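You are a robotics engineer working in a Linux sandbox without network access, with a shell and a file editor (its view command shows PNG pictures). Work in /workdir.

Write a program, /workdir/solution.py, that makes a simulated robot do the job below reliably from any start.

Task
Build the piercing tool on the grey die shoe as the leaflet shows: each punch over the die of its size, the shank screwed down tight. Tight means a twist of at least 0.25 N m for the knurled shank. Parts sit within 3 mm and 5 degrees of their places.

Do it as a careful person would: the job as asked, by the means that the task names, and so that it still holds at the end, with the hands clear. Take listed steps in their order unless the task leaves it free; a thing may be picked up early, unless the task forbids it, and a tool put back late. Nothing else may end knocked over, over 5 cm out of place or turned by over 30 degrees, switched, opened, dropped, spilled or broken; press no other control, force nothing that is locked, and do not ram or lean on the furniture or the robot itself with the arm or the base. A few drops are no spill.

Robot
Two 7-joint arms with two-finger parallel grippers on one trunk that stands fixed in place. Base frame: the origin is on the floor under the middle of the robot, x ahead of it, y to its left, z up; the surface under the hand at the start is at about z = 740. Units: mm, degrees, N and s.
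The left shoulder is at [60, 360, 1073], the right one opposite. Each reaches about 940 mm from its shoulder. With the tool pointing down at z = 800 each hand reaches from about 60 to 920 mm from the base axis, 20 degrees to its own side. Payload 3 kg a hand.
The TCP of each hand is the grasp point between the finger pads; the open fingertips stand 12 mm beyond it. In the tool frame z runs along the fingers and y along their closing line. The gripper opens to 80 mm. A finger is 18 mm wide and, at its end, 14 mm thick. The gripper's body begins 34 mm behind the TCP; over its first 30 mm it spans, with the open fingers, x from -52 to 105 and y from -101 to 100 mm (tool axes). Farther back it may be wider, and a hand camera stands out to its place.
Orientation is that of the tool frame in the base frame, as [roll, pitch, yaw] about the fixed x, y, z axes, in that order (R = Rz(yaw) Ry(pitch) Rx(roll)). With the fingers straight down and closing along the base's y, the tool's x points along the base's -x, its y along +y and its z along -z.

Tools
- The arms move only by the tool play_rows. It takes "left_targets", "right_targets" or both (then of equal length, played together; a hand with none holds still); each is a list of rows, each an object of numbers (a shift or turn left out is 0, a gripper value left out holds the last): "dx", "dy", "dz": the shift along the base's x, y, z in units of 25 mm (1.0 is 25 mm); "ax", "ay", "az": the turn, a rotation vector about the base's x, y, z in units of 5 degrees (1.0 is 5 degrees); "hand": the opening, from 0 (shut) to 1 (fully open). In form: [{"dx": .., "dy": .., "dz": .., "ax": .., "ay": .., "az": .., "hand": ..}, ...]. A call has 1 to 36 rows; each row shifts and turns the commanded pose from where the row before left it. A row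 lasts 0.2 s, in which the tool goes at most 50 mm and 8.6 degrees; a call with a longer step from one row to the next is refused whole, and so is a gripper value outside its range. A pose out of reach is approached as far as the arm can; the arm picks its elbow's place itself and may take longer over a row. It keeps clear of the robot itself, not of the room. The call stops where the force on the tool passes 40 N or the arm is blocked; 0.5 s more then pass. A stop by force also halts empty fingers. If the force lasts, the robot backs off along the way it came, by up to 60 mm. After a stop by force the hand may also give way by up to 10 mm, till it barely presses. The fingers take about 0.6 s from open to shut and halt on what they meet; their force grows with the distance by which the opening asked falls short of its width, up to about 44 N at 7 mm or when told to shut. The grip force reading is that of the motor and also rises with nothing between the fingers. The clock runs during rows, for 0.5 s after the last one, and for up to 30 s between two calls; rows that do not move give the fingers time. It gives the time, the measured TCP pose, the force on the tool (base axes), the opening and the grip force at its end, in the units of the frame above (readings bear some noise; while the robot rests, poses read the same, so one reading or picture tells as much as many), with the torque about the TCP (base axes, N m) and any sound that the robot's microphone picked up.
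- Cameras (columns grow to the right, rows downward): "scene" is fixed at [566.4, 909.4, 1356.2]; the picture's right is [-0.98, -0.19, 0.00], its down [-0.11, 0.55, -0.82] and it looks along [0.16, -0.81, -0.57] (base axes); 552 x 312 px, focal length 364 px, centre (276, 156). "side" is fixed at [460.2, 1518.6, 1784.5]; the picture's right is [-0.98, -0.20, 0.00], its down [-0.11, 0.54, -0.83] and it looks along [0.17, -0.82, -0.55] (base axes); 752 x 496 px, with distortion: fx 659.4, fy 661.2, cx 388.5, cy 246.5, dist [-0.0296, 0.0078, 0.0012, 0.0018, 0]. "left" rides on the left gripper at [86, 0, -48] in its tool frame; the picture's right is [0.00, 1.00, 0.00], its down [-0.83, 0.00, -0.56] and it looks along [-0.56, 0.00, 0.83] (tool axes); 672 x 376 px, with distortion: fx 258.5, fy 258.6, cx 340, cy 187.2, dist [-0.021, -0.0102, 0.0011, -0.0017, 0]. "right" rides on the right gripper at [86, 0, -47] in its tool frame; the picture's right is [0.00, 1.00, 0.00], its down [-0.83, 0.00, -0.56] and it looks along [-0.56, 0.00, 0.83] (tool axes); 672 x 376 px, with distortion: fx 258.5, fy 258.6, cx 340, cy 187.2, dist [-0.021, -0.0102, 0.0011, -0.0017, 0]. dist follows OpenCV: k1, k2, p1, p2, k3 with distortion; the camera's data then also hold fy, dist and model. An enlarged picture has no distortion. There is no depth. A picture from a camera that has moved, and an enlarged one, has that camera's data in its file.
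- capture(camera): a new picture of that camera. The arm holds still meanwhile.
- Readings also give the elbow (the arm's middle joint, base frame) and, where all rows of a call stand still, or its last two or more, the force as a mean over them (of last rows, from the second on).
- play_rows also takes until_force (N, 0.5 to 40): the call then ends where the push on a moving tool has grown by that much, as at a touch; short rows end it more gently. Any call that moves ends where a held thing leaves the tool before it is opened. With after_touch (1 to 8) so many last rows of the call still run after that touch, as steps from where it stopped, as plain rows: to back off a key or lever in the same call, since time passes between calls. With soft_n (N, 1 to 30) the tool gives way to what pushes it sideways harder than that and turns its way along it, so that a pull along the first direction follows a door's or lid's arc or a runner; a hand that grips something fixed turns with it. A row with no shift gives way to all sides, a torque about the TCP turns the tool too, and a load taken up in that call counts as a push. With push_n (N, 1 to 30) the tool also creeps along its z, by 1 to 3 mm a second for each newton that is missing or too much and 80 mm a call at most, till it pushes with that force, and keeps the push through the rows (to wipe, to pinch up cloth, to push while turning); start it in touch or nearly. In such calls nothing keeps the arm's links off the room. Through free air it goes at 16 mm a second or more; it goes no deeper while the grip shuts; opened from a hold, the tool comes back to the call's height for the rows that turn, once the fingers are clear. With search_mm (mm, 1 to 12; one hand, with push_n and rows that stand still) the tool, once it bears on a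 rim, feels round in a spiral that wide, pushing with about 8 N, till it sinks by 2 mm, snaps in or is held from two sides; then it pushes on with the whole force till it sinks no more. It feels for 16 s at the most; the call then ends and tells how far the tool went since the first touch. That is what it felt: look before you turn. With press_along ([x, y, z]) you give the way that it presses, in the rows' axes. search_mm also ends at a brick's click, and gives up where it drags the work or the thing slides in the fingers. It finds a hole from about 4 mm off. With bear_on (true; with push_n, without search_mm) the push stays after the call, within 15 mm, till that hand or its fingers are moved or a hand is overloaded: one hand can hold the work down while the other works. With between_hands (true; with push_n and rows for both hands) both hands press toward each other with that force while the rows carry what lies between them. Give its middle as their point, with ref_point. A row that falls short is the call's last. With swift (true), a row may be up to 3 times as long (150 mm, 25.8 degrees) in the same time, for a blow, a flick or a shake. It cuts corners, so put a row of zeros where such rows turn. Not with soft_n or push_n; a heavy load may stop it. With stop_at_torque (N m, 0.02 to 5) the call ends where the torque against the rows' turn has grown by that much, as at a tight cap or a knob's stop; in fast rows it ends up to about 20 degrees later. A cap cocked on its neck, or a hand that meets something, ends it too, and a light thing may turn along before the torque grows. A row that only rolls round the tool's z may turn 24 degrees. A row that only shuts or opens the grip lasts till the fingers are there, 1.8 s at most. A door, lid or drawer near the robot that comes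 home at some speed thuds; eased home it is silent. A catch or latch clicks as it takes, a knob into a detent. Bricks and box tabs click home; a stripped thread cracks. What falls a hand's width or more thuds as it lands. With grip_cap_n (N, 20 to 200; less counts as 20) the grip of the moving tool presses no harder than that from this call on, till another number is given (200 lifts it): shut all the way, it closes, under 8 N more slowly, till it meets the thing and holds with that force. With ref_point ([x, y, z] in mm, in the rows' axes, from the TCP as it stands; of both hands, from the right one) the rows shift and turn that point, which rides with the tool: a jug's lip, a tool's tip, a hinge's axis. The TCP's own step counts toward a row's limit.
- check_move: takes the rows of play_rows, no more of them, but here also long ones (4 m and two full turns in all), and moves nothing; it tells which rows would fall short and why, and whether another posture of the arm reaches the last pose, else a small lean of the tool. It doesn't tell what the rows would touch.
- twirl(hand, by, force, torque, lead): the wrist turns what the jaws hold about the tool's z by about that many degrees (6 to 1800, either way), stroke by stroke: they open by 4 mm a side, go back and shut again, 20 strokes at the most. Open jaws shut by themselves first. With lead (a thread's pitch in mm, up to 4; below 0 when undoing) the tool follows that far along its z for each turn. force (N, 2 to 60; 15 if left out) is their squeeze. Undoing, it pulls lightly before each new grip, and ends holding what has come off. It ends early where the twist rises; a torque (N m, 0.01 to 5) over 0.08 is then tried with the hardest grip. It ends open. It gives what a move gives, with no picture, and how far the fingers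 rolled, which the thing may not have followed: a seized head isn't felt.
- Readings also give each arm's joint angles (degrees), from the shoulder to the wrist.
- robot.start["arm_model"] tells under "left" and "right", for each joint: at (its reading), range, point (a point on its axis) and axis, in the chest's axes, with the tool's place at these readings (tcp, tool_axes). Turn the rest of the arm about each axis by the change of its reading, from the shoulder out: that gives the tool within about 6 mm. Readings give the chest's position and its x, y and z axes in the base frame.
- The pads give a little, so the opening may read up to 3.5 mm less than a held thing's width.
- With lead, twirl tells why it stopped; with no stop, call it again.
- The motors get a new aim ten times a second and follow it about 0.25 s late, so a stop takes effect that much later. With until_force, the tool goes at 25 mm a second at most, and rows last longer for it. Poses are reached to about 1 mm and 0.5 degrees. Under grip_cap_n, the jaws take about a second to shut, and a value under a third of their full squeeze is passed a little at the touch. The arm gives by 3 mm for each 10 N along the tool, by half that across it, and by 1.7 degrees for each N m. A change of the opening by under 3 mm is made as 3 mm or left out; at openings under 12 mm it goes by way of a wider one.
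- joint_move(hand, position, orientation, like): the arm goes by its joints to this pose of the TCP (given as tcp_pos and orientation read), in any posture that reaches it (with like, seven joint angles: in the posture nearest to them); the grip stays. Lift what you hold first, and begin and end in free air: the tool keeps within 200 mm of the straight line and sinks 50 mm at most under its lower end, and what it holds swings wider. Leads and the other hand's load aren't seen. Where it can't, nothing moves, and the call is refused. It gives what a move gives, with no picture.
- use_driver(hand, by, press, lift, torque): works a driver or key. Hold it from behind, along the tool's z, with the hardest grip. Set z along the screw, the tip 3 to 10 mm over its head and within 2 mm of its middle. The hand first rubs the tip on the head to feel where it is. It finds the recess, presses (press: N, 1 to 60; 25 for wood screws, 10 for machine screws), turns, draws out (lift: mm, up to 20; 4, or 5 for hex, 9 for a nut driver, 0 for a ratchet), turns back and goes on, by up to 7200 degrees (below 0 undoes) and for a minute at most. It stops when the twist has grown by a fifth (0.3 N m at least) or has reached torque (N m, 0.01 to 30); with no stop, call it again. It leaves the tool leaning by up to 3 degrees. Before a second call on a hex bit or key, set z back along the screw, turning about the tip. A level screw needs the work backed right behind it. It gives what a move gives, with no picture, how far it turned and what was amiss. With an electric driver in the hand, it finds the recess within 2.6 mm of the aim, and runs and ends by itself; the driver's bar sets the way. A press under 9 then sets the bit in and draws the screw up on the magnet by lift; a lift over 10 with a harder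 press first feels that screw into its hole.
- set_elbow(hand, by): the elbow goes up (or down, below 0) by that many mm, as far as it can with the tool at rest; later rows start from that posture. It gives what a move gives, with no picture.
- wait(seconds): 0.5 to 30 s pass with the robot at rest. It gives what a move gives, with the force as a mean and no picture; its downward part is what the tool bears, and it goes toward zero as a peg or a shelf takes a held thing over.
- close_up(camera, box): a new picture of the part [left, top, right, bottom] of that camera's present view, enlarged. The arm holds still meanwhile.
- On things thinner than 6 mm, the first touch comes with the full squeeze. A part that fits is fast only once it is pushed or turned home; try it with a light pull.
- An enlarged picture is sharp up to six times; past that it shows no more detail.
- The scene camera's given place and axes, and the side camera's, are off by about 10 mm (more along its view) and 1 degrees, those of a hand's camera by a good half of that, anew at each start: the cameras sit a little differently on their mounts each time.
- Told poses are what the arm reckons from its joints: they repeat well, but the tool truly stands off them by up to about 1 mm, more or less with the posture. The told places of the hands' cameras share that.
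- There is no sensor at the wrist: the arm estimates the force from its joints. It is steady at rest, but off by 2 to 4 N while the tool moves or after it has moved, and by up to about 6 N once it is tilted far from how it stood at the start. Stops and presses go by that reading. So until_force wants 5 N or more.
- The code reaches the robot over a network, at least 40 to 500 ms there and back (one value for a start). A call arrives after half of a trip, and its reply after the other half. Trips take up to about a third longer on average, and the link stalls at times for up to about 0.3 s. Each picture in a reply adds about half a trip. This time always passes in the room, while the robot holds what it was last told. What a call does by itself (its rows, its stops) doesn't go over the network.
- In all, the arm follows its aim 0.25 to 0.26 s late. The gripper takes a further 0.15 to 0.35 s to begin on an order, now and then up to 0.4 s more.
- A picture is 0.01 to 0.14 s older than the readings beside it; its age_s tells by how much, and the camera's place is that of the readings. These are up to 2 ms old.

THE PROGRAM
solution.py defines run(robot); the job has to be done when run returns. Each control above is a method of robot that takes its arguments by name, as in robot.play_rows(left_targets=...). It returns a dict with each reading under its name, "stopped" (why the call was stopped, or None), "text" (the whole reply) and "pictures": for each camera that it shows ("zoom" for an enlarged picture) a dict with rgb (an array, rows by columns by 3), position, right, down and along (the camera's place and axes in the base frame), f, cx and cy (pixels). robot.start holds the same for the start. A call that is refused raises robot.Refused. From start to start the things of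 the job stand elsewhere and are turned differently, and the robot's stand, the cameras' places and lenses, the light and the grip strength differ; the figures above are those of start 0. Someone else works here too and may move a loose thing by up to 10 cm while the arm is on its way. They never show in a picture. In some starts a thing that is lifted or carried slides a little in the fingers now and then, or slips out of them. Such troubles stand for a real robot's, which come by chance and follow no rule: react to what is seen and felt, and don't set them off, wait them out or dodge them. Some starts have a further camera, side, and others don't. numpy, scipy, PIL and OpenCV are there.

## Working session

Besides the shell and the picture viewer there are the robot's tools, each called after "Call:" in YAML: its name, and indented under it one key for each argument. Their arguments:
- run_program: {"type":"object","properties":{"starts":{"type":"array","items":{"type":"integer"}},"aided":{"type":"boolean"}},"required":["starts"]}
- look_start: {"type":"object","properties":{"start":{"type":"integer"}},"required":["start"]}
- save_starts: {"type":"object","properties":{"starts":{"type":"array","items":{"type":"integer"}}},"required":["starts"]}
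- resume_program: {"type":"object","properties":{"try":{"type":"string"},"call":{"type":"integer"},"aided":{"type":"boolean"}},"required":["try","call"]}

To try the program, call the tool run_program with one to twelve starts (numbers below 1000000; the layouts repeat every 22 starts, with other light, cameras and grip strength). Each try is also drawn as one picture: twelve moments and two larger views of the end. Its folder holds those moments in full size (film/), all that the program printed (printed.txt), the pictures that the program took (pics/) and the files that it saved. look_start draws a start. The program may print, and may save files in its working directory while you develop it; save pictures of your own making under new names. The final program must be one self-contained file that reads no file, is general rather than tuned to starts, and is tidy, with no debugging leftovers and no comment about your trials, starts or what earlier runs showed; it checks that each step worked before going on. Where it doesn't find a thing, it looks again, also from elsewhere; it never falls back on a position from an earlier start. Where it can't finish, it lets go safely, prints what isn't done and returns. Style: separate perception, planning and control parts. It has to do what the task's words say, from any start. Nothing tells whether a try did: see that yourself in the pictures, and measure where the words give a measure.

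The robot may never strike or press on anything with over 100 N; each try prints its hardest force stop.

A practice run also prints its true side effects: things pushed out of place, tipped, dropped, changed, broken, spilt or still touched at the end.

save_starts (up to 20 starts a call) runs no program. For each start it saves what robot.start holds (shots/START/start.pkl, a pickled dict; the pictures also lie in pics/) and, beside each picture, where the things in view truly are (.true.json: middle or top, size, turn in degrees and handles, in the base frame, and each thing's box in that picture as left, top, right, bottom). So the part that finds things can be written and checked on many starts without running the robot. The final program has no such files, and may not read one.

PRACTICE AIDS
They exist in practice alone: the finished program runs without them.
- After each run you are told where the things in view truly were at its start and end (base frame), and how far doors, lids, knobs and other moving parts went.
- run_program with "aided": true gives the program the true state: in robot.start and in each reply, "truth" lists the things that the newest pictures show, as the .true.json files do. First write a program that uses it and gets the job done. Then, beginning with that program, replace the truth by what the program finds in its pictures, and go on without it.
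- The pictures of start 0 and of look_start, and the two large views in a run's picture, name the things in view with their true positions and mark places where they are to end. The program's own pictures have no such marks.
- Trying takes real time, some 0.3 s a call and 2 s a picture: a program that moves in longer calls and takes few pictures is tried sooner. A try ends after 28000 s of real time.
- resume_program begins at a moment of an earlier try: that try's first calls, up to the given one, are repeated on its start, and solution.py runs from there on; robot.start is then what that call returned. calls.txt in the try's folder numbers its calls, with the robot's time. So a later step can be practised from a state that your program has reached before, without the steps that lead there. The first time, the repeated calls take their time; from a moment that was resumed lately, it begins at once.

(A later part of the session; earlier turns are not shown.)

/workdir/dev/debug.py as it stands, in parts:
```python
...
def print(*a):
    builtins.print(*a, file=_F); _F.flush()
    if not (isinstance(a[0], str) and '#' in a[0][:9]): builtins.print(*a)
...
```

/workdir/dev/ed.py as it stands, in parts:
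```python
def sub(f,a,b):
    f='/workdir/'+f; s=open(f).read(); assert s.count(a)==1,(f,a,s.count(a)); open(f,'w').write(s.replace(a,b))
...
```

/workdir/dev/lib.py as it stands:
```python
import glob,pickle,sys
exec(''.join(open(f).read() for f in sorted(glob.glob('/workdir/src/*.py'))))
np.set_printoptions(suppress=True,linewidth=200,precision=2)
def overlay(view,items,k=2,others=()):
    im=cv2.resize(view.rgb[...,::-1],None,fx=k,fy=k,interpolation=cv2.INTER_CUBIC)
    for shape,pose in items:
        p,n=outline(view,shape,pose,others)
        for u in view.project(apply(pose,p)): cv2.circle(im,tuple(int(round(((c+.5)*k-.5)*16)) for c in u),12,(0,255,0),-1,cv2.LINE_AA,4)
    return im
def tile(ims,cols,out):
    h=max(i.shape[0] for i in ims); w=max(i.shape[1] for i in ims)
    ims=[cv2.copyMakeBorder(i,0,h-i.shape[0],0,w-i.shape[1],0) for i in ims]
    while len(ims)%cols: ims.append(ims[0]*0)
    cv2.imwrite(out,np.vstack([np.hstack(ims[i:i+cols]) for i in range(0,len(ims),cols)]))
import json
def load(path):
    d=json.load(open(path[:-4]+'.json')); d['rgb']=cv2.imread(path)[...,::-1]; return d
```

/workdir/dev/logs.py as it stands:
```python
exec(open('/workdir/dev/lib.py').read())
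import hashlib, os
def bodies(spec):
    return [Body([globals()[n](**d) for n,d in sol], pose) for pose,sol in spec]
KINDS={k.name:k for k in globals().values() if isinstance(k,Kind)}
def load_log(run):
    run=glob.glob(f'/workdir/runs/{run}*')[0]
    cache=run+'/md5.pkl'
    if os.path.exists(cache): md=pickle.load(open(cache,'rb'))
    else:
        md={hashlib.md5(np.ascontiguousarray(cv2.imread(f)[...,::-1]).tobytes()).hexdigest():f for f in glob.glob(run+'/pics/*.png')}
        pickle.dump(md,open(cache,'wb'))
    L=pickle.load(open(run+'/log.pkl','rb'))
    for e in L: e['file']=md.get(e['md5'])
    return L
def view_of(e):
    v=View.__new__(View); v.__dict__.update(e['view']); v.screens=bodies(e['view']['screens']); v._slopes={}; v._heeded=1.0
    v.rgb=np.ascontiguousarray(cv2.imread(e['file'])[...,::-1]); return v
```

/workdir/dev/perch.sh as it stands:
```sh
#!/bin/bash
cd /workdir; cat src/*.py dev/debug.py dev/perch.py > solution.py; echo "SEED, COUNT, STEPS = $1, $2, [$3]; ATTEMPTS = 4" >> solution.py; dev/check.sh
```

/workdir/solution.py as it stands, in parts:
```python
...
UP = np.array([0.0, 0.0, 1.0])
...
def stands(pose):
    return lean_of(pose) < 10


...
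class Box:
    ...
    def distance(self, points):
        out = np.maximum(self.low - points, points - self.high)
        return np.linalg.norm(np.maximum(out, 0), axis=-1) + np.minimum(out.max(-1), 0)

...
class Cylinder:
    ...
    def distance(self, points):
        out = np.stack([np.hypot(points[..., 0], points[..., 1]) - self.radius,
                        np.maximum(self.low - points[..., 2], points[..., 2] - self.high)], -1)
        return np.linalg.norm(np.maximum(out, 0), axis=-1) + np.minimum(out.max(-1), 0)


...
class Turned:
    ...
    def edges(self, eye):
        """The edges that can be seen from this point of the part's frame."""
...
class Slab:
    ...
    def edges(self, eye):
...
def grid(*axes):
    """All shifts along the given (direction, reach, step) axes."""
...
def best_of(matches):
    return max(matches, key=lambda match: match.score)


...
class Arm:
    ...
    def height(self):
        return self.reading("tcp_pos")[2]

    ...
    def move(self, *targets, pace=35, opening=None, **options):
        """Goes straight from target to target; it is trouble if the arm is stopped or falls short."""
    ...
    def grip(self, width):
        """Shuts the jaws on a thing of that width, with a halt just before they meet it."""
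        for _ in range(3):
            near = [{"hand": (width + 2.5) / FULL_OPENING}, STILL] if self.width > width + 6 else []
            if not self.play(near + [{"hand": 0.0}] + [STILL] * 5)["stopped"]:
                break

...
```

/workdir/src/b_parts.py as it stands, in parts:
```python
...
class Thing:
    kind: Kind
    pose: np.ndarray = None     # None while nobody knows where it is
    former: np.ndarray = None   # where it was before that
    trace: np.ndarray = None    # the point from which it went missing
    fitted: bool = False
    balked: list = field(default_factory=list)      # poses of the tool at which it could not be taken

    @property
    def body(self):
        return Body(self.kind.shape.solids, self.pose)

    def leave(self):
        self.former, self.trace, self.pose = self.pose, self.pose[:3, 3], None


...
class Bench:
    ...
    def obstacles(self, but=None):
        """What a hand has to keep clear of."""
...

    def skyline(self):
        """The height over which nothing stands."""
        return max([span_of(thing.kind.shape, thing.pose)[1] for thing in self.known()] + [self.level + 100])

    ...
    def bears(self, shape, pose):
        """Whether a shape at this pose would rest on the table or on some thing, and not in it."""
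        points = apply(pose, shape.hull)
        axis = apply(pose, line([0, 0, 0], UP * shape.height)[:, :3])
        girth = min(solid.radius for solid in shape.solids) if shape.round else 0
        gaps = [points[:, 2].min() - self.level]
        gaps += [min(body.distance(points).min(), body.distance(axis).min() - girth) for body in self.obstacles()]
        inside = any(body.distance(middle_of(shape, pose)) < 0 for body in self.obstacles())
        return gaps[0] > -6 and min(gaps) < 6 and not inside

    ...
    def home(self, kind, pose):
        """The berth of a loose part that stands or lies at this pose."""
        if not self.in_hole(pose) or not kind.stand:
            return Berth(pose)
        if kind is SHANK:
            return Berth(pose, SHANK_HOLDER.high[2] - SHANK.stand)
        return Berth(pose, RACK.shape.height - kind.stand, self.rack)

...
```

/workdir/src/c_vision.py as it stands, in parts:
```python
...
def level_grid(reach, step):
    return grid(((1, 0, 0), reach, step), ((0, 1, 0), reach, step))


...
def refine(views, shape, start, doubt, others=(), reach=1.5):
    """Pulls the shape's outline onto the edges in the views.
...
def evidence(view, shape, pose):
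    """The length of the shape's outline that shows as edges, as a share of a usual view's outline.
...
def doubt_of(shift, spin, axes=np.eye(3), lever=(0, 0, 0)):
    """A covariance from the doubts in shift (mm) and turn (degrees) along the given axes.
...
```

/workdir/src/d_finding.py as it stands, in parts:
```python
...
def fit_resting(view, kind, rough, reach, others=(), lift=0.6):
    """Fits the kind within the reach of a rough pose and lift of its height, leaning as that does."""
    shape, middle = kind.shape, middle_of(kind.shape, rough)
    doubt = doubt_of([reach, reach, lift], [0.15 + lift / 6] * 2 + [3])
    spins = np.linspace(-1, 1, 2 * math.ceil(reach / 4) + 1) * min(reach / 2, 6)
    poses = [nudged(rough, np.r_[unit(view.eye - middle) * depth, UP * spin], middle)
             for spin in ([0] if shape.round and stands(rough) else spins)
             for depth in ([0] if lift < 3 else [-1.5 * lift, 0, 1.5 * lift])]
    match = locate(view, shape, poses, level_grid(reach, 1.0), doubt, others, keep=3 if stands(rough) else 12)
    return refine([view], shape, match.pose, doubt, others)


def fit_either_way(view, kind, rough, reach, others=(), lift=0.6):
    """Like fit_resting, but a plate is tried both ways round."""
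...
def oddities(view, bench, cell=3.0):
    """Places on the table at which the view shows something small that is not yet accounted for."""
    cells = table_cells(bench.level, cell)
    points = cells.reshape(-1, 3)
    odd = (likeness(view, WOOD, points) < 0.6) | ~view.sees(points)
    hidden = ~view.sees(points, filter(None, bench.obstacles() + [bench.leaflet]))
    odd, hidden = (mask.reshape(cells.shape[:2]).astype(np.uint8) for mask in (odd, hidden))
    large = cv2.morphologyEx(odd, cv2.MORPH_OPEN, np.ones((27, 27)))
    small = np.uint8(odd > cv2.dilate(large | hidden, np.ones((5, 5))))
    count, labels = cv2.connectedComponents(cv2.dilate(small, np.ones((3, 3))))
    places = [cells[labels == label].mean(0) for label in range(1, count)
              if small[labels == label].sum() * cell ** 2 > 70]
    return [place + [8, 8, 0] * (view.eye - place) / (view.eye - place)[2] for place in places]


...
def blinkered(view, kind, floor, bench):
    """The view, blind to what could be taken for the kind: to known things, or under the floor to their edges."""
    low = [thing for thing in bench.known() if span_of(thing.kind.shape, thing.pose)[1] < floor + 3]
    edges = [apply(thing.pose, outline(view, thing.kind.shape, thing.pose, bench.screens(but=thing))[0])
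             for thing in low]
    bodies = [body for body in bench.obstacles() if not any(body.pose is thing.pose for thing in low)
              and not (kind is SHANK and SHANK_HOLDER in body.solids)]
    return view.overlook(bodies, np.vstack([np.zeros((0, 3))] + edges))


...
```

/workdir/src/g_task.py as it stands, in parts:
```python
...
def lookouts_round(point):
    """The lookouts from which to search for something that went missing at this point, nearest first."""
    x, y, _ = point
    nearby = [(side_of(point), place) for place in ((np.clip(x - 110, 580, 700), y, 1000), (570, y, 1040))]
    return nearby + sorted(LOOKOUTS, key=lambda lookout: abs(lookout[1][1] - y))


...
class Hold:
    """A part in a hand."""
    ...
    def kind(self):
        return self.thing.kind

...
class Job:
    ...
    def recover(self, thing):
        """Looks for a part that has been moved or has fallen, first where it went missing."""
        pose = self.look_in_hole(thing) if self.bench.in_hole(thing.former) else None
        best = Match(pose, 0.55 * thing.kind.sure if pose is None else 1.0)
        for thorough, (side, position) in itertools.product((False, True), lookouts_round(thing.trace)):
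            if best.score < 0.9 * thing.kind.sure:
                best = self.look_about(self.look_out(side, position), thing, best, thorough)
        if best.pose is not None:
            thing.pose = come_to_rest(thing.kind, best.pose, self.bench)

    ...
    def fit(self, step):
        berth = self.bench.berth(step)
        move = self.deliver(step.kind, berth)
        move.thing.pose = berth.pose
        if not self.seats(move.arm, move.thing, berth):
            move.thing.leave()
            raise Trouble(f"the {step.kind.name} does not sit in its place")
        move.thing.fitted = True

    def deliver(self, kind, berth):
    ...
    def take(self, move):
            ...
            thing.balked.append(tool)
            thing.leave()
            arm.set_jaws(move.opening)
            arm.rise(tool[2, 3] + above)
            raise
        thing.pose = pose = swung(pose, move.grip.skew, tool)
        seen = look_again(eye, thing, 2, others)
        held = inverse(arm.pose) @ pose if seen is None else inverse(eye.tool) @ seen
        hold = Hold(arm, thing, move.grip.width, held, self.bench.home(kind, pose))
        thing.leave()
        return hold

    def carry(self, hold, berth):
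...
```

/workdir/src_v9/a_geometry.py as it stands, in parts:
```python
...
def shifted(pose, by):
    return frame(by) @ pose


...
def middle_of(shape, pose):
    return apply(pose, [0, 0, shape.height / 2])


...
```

```bash
cd /workdir && grep -A3 -E "#(583|592|602) PLAN" runs/076_start12/log.txt | cut -c1-190; cat > /tmp/v.py <<'E'
exec(open('/workdir/dev/logs.py').read())
ims=[]
for e in load_log('076_start12'):
    if e['tag']=='fit' and e['n']>583: v=view_of(e); ims.append(overlay(v,[(KINDS[e['kind']].shape,e['pose'])],1))
ims=ims[:2]
for e in load_log('076_start7'):
    if e['tag']=='follow' and e['n'] in (370,412): v=view_of(e); ims.append(overlay(v,[(KINDS[e['kind']].shape,e['pose'])],1))
tile(ims,2,'/tmp/m.png')
E
python /tmp/v.py
```

```text
 927.0 #583 PLAN guide pillar left cost 29 twist -165 tilt 44 at [681.8  480.88 756.38] w16 lean 90 
 932.0 #584   travel l [681.6 480.3 779.9] h-154 t44.2 r0.0 F[ 1.  -0.1  1.4] w30.4 [ -18   39    5  110 -140   16  -32]
 932.0 #585   fit guide pillar 0.32 n184 [750.83 508.87 748.4 ] d[-1.1  -6.13  0.41] y-154.8 l90.0 err[-1.71 -5.88  0.42] tilt90
Trying again to fit the guide pillar: the guide pillar is not where it was.
--
 945.4 #592 PLAN guide pillar left cost 29 twist -165 tilt 44 at [681.02 480.42 756.38] w16 lean 90 
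 958.0 #594   travel l [680.2 481.6 781. ] h-154 t43.8 r-0.1 F[1.4 0.8 0.6] w30.0 [ -17   39    4  110 -139   16  -33]
 958.0 #595   fit guide pillar 0.32 n183 [753.68 517.92 746.92] d[ 2.47  3.48 -1.08] y26.0 l90.1 err[ 1.42  2.58 -1.14] tilt90
Trying again to fit the guide pillar: the guide pillar is not where it was.
--
 971.0 #602 PLAN guide pillar left cost 29 twist -165 tilt 44 at [681.04 480.54 756.38] w16 lean 90 
 983.6 #604   travel l [680.5 480.4 781.3] h-154 t44.0 r0.1 F[1.3 0.5 0.5] w30.2 [ -17   39    4  110 -140   16  -32]
 983.6 #605   fit guide pillar 0.29 n184 [750.59 508.42 748.54] d[-0.67 -6.08  0.55] y-154.7 l90.0 err[-1.97 -6.3   0.56] tilt90
Stopped: the guide pillar is not where it was. Not done: fit the guide pillar, fit the stripper plate, fit the die spring, fit the die spring, fit the top plate, fit the large punch, fit the
```

View /tmp/m.png

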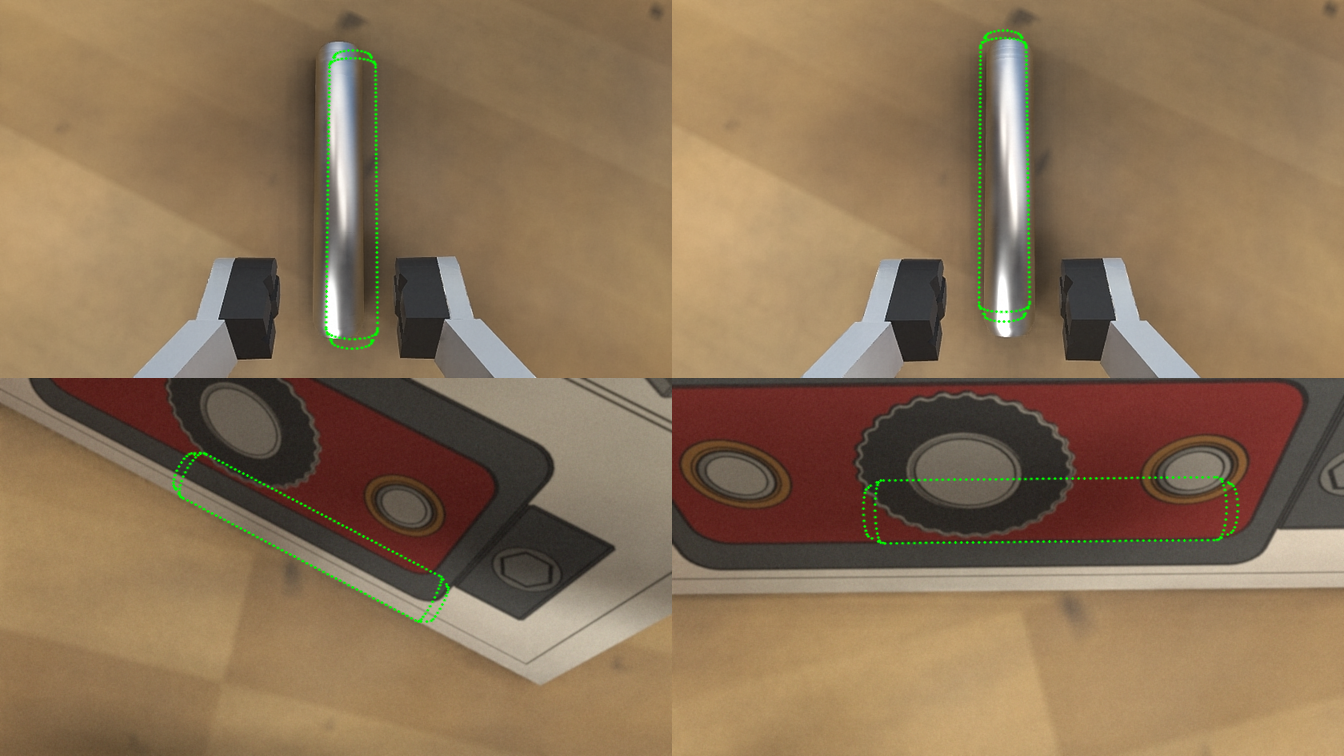

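```bash
cd /workdir && cat > /tmp/v.py <<'E'
exec(open('/workdir/dev/logs.py').read())
for e in load_log('076_start12'):
    if e['tag']=='fit' and e['n']>583:
        v=view_of(e); k=KINDS[e['kind']]; d=doubt_of([6,6,.6],[.25,.25,3])
        t=min(e['truth'],key=lambda t:np.linalg.norm(middle_of(k.shape,e['pose'])-t['centre']))['centre']
        m=refine([v],k.shape,e['rough'],d); print('rough',middle_of(k.shape,e['rough'])-t,'->',round(m.score,2),middle_of(k.shape,m.pose)-t)
        m=refine([v],k.shape,e['rough'],doubt_of([1,1,.6],[.25,.25,1])); print('   tight',round(m.score,2),middle_of(k.shape,m.pose)-t)
        R=[refine([v],k.shape,shifted(e['rough'],s),d) for s in level_grid(6,1.5)]
        for m in sorted(R,key=lambda m:-m.score)[:4]: print('     ',round(m.score,2),middle_of(k.shape,m.pose)-t, round(evidence(v,k.shape,m.pose),2))
        print('   chosen ev',evidence(v,k.shape,e['pose']))
E
python /tmp/v.py
```

```text
rough [-0.43 -0.12 -0.  ] -> 0.44 [-1.11 -0.67  0.41]
   tight 0.44 [-1.08 -0.65  0.41]
      0.44 [-1.11 -0.67  0.4 ] 0.4
      0.44 [-1.11 -0.67  0.4 ] 0.4
      0.44 [-1.11 -0.67  0.4 ] 0.4
      0.44 [-1.11 -0.67  0.41] 0.4
   chosen ev 0.2541736839679178
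rough [-1.19 -0.62 -0.  ] -> 0.48 [-1.09 -0.81  0.55]
   tight 0.48 [-1.09 -0.81  0.54]
      0.48 [-1.08 -0.81  0.54] 0.42
      0.48 [-1.08 -0.81  0.54] 0.42
      0.48 [-1.09 -0.81  0.55] 0.42
      0.48 [-1.09 -0.81  0.54] 0.42
   chosen ev 0.4340368283688652
rough [-1.15 -0.53 -0.  ] -> 0.47 [-1.16 -0.9   0.38]
   tight 0.47 [-1.15 -0.89  0.38]
      0.47 [-1.16 -0.89  0.39] 0.41
      0.47 [-1.16 -0.9   0.38] 0.4
      0.47 [-1.16 -0.9   0.38] 0.41
      0.47 [-1.16 -0.9   0.39] 0.4
   chosen ev 0.20073772999569198
```

```bash
cd /workdir && cat > /tmp/e2.py <<'E'
exec(open('/workdir/dev/ed.py').read())
sub('src/d_finding.py','''    return refine([view], shape, match.pose, doubt, others)


def fit_either_way''','''    rolled = [] if stands(rough) else [shifted(rough, by) for by in grid((np.cross(UP, rough[:3, 2]), reach, 2))]
    return best_of([refine([view], shape, pose, doubt, others) for pose in [match.pose] + rolled])


def fit_either_way''')
sub('src/b_parts.py','''        inside = any(body.distance(middle_of(shape, pose)) < 0 for body in self.obstacles())
''','''        inside = any(body.distance(middle_of(shape, pose)) < 0 for body in self.scenery())
''')
sub('src/b_parts.py','''    def skyline(self):''','''    def scenery(self):
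        """The obstacles and, once it has been seen, the leaflet."""
        return self.obstacles() + [self.leaflet] * (self.leaflet is not None)

    def skyline(self):''')
sub('src/d_finding.py','''filter(None, bench.obstacles() + [bench.leaflet])''','''bench.scenery()''')
sub('src/b_parts.py','''    fitted: bool = False
''','''    elusive: bool = False       # whether it has been searched for since it was last in a hand
    fitted: bool = False
''')
sub('src/g_task.py','''        for thorough, (side, position) in itertools.product((False, True), lookouts_round(thing.trace)):
            if best.score < 0.9 * thing.kind.sure:
''','''        enough, thing.elusive = (1.2 if thing.elusive else 0.9) * thing.kind.sure, True
        for thorough, (side, position) in itertools.product((False, True), lookouts_round(thing.trace)):
            if best.score < enough:
''')
sub('src/g_task.py','''        hold = Hold(arm, thing, move.grip.width, held, self.bench.home(kind, pose))
        thing.leave()
        return hold
''','''        thing.leave()
        thing.elusive = False
        return Hold(arm, thing, move.grip.width, held, self.bench.home(kind, pose))
''')
E
python /tmp/e2.py; dev/build.sh; awk 'length>120' solution.py; dev/perch.sh 2 4 "5,6,8,9,10"
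```

```text
2207 solution.py
imports ok
imports ok
```

Call:
run_program:
  starts: [1,5,9,16]
  aided: true

```text
start 1: the program ran to its end; ended at 755 s after 406 calls; force stops 0; side effects: none; picture: runs/077_start1/film.png
truly, at the start (base frame, mm): stripper plate middle [617.0, 305.0, 747.0], turned -89.0 degrees; top plate middle [690.0, 331.0, 748.0], turned -88.0 degrees; guide pillar middle [820.0, -60.0, 790.0], turned -90.0 degrees; small die button middle [627.0, -33.0, 748.0], turned -118.0 degrees; blue die spring middle [743.0, 226.0, 756.0], turned -111.0 degrees; small punch middle [820.0, -160.0, 777.0], turned -90.0 degrees; guide pillar middle [820.0, -110.0, 790.0], turned -90.0 degrees; large die button middle [676.0, 32.0, 748.0], turned -117.0 degrees; blue die spring middle [856.0, 269.0, 756.0], turned -112.0 degrees; large punch middle [820.0, -210.0, 777.0], turned -90.0 degrees; knurled shank middle [700.0, -180.0, 772.0], turned -90.0 degrees
truly, at the end (base frame, mm): stripper plate middle [790.0, 130.0, 773.0], turned -90.0 degrees; top plate middle [790.0, 129.0, 820.0], turned -90.0 degrees; guide pillar middle [790.0, 180.0, 792.0], turned -71.0 degrees; small die button middle [790.0, 145.0, 758.0], turned -101.0 degrees; blue die spring middle [790.0, 80.0, 796.0], turned -35.0 degrees; small punch middle [820.0, -160.0, 777.0], turned -90.0 degrees; guide pillar middle [790.0, 80.0, 792.0], turned -79.0 degrees; large die button middle [790.0, 115.0, 758.0], turned -109.0 degrees; blue die spring middle [790.0, 180.0, 796.0], turned 98.0 degrees; large punch middle [965.0, 550.0, 747.0], turned 30.0 degrees; knurled shank middle [700.0, -180.0, 772.0], turned -90.0 degrees
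PRACTICE DROP fit the die spring
Trying again to fit the die spring: dropped.
PRACTICE DROP fit the die spring
Trying again to fit the die spring: dropped.
PRACTICE DROP fit the large punch
Trying again to fit the large punch: dropped.
Trying again to fit the large punch: no hand can take the large punch.
Trying again to fit the large punch: no hand can take the large punch.
Stopped: no hand can take the large punch. Not done: fit the large punch, fit the small punch, fit the shank, tighten the shank.

start 5: the program ran to its end; ended at 1023 s after 582 calls; force stops 0; side effects: none; picture: runs/077_start5/film.png
truly, at the start (base frame, mm): stripper plate middle [675.0, 410.0, 747.0], turned -80.0 degrees; top plate middle [702.0, 250.0, 748.0], turned -57.0 degrees; guide pillar middle [820.0, -60.0, 790.0], turned -90.0 degrees; small die button middle [613.0, -23.0, 748.0], turned -102.0 degrees; blue die spring middle [827.0, 318.0, 756.0], turned -75.0 degrees; small punch middle [820.0, -160.0, 777.0], turned -90.0 degrees; guide pillar middle [820.0, -110.0, 790.0], turned -90.0 degrees; large die button middle [585.0, 22.0, 748.0], turned -96.0 degrees; blue die spring middle [750.0, 441.0, 756.0], turned -112.0 degrees; large punch middle [820.0, -210.0, 777.0], turned -90.0 degrees; knurled shank middle [700.0, -180.0, 772.0], turned -90.0 degrees
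truly, at the end (base frame, mm): stripper plate middle [790.0, 130.0, 773.0], turned -90.0 degrees; top plate middle [790.0, 131.0, 820.0], turned -90.0 degrees; guide pillar middle [790.0, 180.0, 792.0], turned -80.0 degrees; blue die spring middle [790.0, 80.0, 796.0], turned -108.0 degrees; small punch middle [789.0, 145.0, 804.0], turned -58.0 degrees; guide pillar middle [790.0, 80.0, 792.0], turned -76.0 degrees; blue die spring middle [790.0, 180.0, 796.0], turned -177.0 degrees; large punch middle [790.0, 116.0, 804.0], turned 12.0 degrees; knurled shank middle [700.0, -180.0, 772.0], turned -90.0 degrees; leaflet middle [990.0, 197.0, 873.0], turned -91.0 degrees
PRACTICE DROP fit the die spring
Trying again to fit the die spring: dropped.
PRACTICE DROP fit the die spring
Trying again to fit the die spring: dropped.
PRACTICE DROP fit the large punch
Trying again to fit the large punch: dropped.
PRACTICE DROP fit the small punch
Trying again to fit the small punch: dropped.
enough

start 9: the program ran to its end; ended at 686 s after 346 calls; force stops 0; side effects: none; picture: runs/077_start9/film.png
truly, at the start (base frame, mm): stripper plate middle [599.0, 323.0, 747.0], turned -91.0 degrees; top plate middle [739.0, 289.0, 748.0], turned -122.0 degrees; guide pillar middle [820.0, -60.0, 790.0], turned -90.0 degrees; small die button middle [710.0, 85.0, 748.0], turned -101.0 degrees; blue die spring middle [854.0, 305.0, 756.0], turned -126.0 degrees; small punch middle [820.0, -160.0, 777.0], turned -90.0 degrees; guide pillar middle [820.0, -110.0, 790.0], turned -90.0 degrees; large die button middle [737.0, -8.0, 748.0], turned -59.0 degrees; blue die spring middle [800.0, 429.0, 756.0], turned -64.0 degrees; large punch middle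 [820.0, -210.0, 777.0], turned -90.0 degrees; knurled shank middle [700.0, -180.0, 772.0], turned -90.0 degrees
truly, at the end (base frame, mm): stripper plate middle [790.0, 130.0, 773.0], turned -90.0 degrees; top plate middle [739.0, 289.0, 748.0], turned -122.0 degrees; guide pillar middle [790.0, 180.0, 792.0], turned -70.0 degrees; small die button middle [790.0, 145.0, 758.0], turned -97.0 degrees; blue die spring middle [927.0, 116.0, 756.0], turned 16.0 degrees; small punch middle [820.0, -160.0, 777.0], turned -90.0 degrees; guide pillar middle [790.0, 80.0, 792.0], turned -78.0 degrees; large die button middle [790.0, 115.0, 758.0], turned -51.0 degrees; blue die spring middle [789.0, 79.0, 796.0], turned 57.0 degrees; large punch middle [820.0, -210.0, 777.0], turned -90.0 degrees; knurled shank middle [700.0, -180.0, 772.0], turned -90.0 degrees
PRACTICE DROP fit the die spring
Trying again to fit the die spring: dropped.
PRACTICE DROP fit the die spring
Trying again to fit the die spring: dropped.
Trying again to fit the die spring: no hand can take the die spring.
Trying again to fit the die spring: no hand can take the die spring.
Stopped: no hand can take the die spring. Not done: fit the die spring, fit the top plate, fit the large punch, fit the small punch, fit the shank, tighten the shank.

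start 16: the program ran to its end; ended at 819 s after 507 calls; force stops 0; side effects: none; picture: runs/077_start16/film.png
truly, at the start (base frame, mm): stripper plate middle [629.0, 318.0, 747.0], turned -65.0 degrees; top plate middle [754.0, 402.0, 748.0], turned -103.0 degrees; guide pillar middle [820.0, -60.0, 790.0], turned -90.0 degrees; small die button middle [780.0, -45.0, 748.0], turned -112.0 degrees; blue die spring middle [821.0, 280.0, 756.0], turned -104.0 degrees; small punch middle [820.0, -160.0, 777.0], turned -90.0 degrees; guide pillar middle [820.0, -110.0, 790.0], turned -90.0 degrees; large die button middle [723.0, -17.0, 748.0], turned -120.0 degrees; blue die spring middle [833.0, 439.0, 756.0], turned -99.0 degrees; large punch middle [820.0, -210.0, 777.0], turned -90.0 degrees; knurled shank middle [700.0, -180.0, 772.0], turned -90.0 degrees
truly, at the end (base frame, mm): stripper plate middle [790.0, 130.0, 773.0], turned -90.0 degrees; top plate middle [789.0, 129.0, 820.0], turned -90.0 degrees; guide pillar middle [790.0, 179.0, 792.0], turned -69.0 degrees; small die button middle [790.0, 145.0, 758.0], turned -132.0 degrees; blue die spring middle [790.0, 80.0, 796.0], turned -139.0 degrees; small punch middle [930.0, 190.0, 745.0], turned -169.0 degrees; guide pillar middle [790.0, 79.0, 792.0], turned -78.0 degrees; large die button middle [790.0, 115.0, 758.0], turned -110.0 degrees; blue die spring middle [789.0, 180.0, 796.0], turned -110.0 degrees; large punch middle [789.0, 114.0, 804.0], turned -79.0 degrees; knurled shank middle [700.0, -180.0, 772.0], turned -90.0 degrees
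PRACTICE DROP fit the die spring
Trying again to fit the die spring: dropped.
PRACTICE DROP fit the large punch
Trying again to fit the large punch: dropped.
PRACTICE DROP fit the small punch
Trying again to fit the small punch: dropped.
Trying again to fit the small punch: no hand can take the small punch.
Trying again to fit the small punch: no hand can take the small punch.
Stopped: no hand can take the small punch. Not done: fit the small punch, fit the shank, tighten the shank.
```

```bash
cd /workdir; for s in 1 5 9 16; do echo == $s; grep -E "RECOVER|DROP|PLAN.*(lean [1-9]|STOP)" runs/077_start$s/log.txt | cut -c1-150 | head -14; done; python - <<'E'
exec(open('/workdir/dev/ed.py').read())
sub('src/d_finding.py','''    """The view, blind to what could be taken for the kind: to known things, or under the floor to their edges."""''','''    """The view, blind to the known things, but only to the edges of those that lie under the floor's height."""''')
E
dev/build.sh; awk 'length>120' solution.py; grep -n -i -E "debug|trial|practice|earlier run|start [0-9]|open\(|imwrite|truth|pickle|TODO" solution.py; python - <<'E'
import ast,re
s=open('/workdir/solution.py').read(); t=ast.parse(s)
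names=[n.name for n in ast.walk(t) if isinstance(n,(ast.FunctionDef,ast.ClassDef))]+[x.id for n in t.body if isinstance(n,ast.Assign) for tg in n.targets for x in ast.walk(tg) if isinstance(x,ast.Name)]
print('unused',[n for n in names if len(re.findall(r'\b'+n+r'\b',s))<2])
E
rm -rf src_v10; cp -r src src_v10; cp solution.py solution_v10.py
```

```text
== 1
PRACTICE DROP fit the die spring
 445.8 #245 RECOVER die spring 0.00 [697.78 129.74 755.9 ] b119 l0 err[-0.22  0.74 -0.1 ] tilt180
PRACTICE DROP fit the die spring
 567.6 #319 RECOVER die spring 0.00 [773.72 121.22 796.2 ] b6 l0 err[-0.28  0.22  0.2 ] tilt0
PRACTICE DROP fit the large punch
 701.8 #391 RECOVER large punch 0.00 [964.92 549.96 747.34] b121 l88 err[-0.08 -0.04  0.34] tilt87
 722.6 #398 RECOVER large punch 0.00 [964.87 550.09 747.34] b121 l87 err[-0.13  0.09  0.34] tilt87
 743.3 #405 RECOVER large punch 0.00 [965.09 550.05 747.34] b120 l87 err[0.09 0.05 0.34] tilt87
== 5
PRACTICE DROP fit the die spring
 485.5 #281 RECOVER die spring 0.00 [777.83 121.32 796.19] b105 l0 err[0.83 0.32 0.19] tilt0
PRACTICE DROP fit the die spring
 557.2 #320 RECOVER die spring 0.00 [782.28 119.53 796.19] b-123 l0 err[-0.72  0.53  0.19] tilt0
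PRACTICE DROP fit the large punch
 808.3 #466 RECOVER large punch 0.00 [785.43 123.97 835.63] b-100 l88 err[ 0.43 -0.03  0.63] tilt87
 808.3 #466 PLAN large punch left cost 111 twist -81 tilt 0 at [784.6  119.04 841.69] w12 lean 88 STOPOVER [705.08 360.66 745.89] lean 88
 847.8 #489 PLAN large punch left cost 26 twist -165 tilt 44 at [643.4  345.82 756.27] w17 lean 88 
PRACTICE DROP fit the small punch
 973.4 #555 RECOVER small punch 0.00 [675.73 -25.04 745.34] b-124 l88 err[-0.27 -0.04  0.34] tilt87
 973.4 #555 PLAN small punch left cost 60 twist -90 tilt 35 at [658.65 -50.27 756.38] w13 lean 88 
== 9
PRACTICE DROP fit the die spring
 545.4 #287 RECOVER die spring 0.00 [786.55 141.73 796.31] b-0 l0 err[ 0.55 -0.27  0.31] tilt0
PRACTICE DROP fit the die spring
 630.3 #327 RECOVER die spring 0.00 [927.26 115.98 756.01] b-77 l0 err[ 0.26 -0.02  0.01] tilt0
 653.0 #336 RECOVER die spring 0.00 [927.34 115.64 756.01] b81 l0 err[ 0.34 -0.36  0.01] tilt0
 676.6 #345 RECOVER die spring 0.00 [927.53 115.57 756.01] b56 l0 err[ 0.53 -0.43  0.01] tilt0
== 16
PRACTICE DROP fit the die spring
 433.1 #275 RECOVER die spring 0.00 [792.9  137.38 796.07] b-180 l0 err[0.9  0.38 0.07] tilt0
PRACTICE DROP fit the large punch
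 666.5 #429 RECOVER large punch 0.00 [797.22  99.19 861.07] b40 l0 err[1.22 0.19 0.07] tilt0
PRACTICE DROP fit the small punch
 765.5 #488 RECOVER small punch 0.00 [930.   189.9  745.22] b-69 l88 err[ 0.   -0.1   0.22] tilt87
 787.1 #497 RECOVER small punch 0.00 [930.78 190.03 745.22] b-71 l88 err[0.78 0.03 0.22] tilt87
 807.8 #506 RECOVER small punch 0.00 [931.07 190.02 745.22] b-71 l88 err[1.07 0.02 0.22] tilt87
2207 solution.py
imports ok
unused []
```

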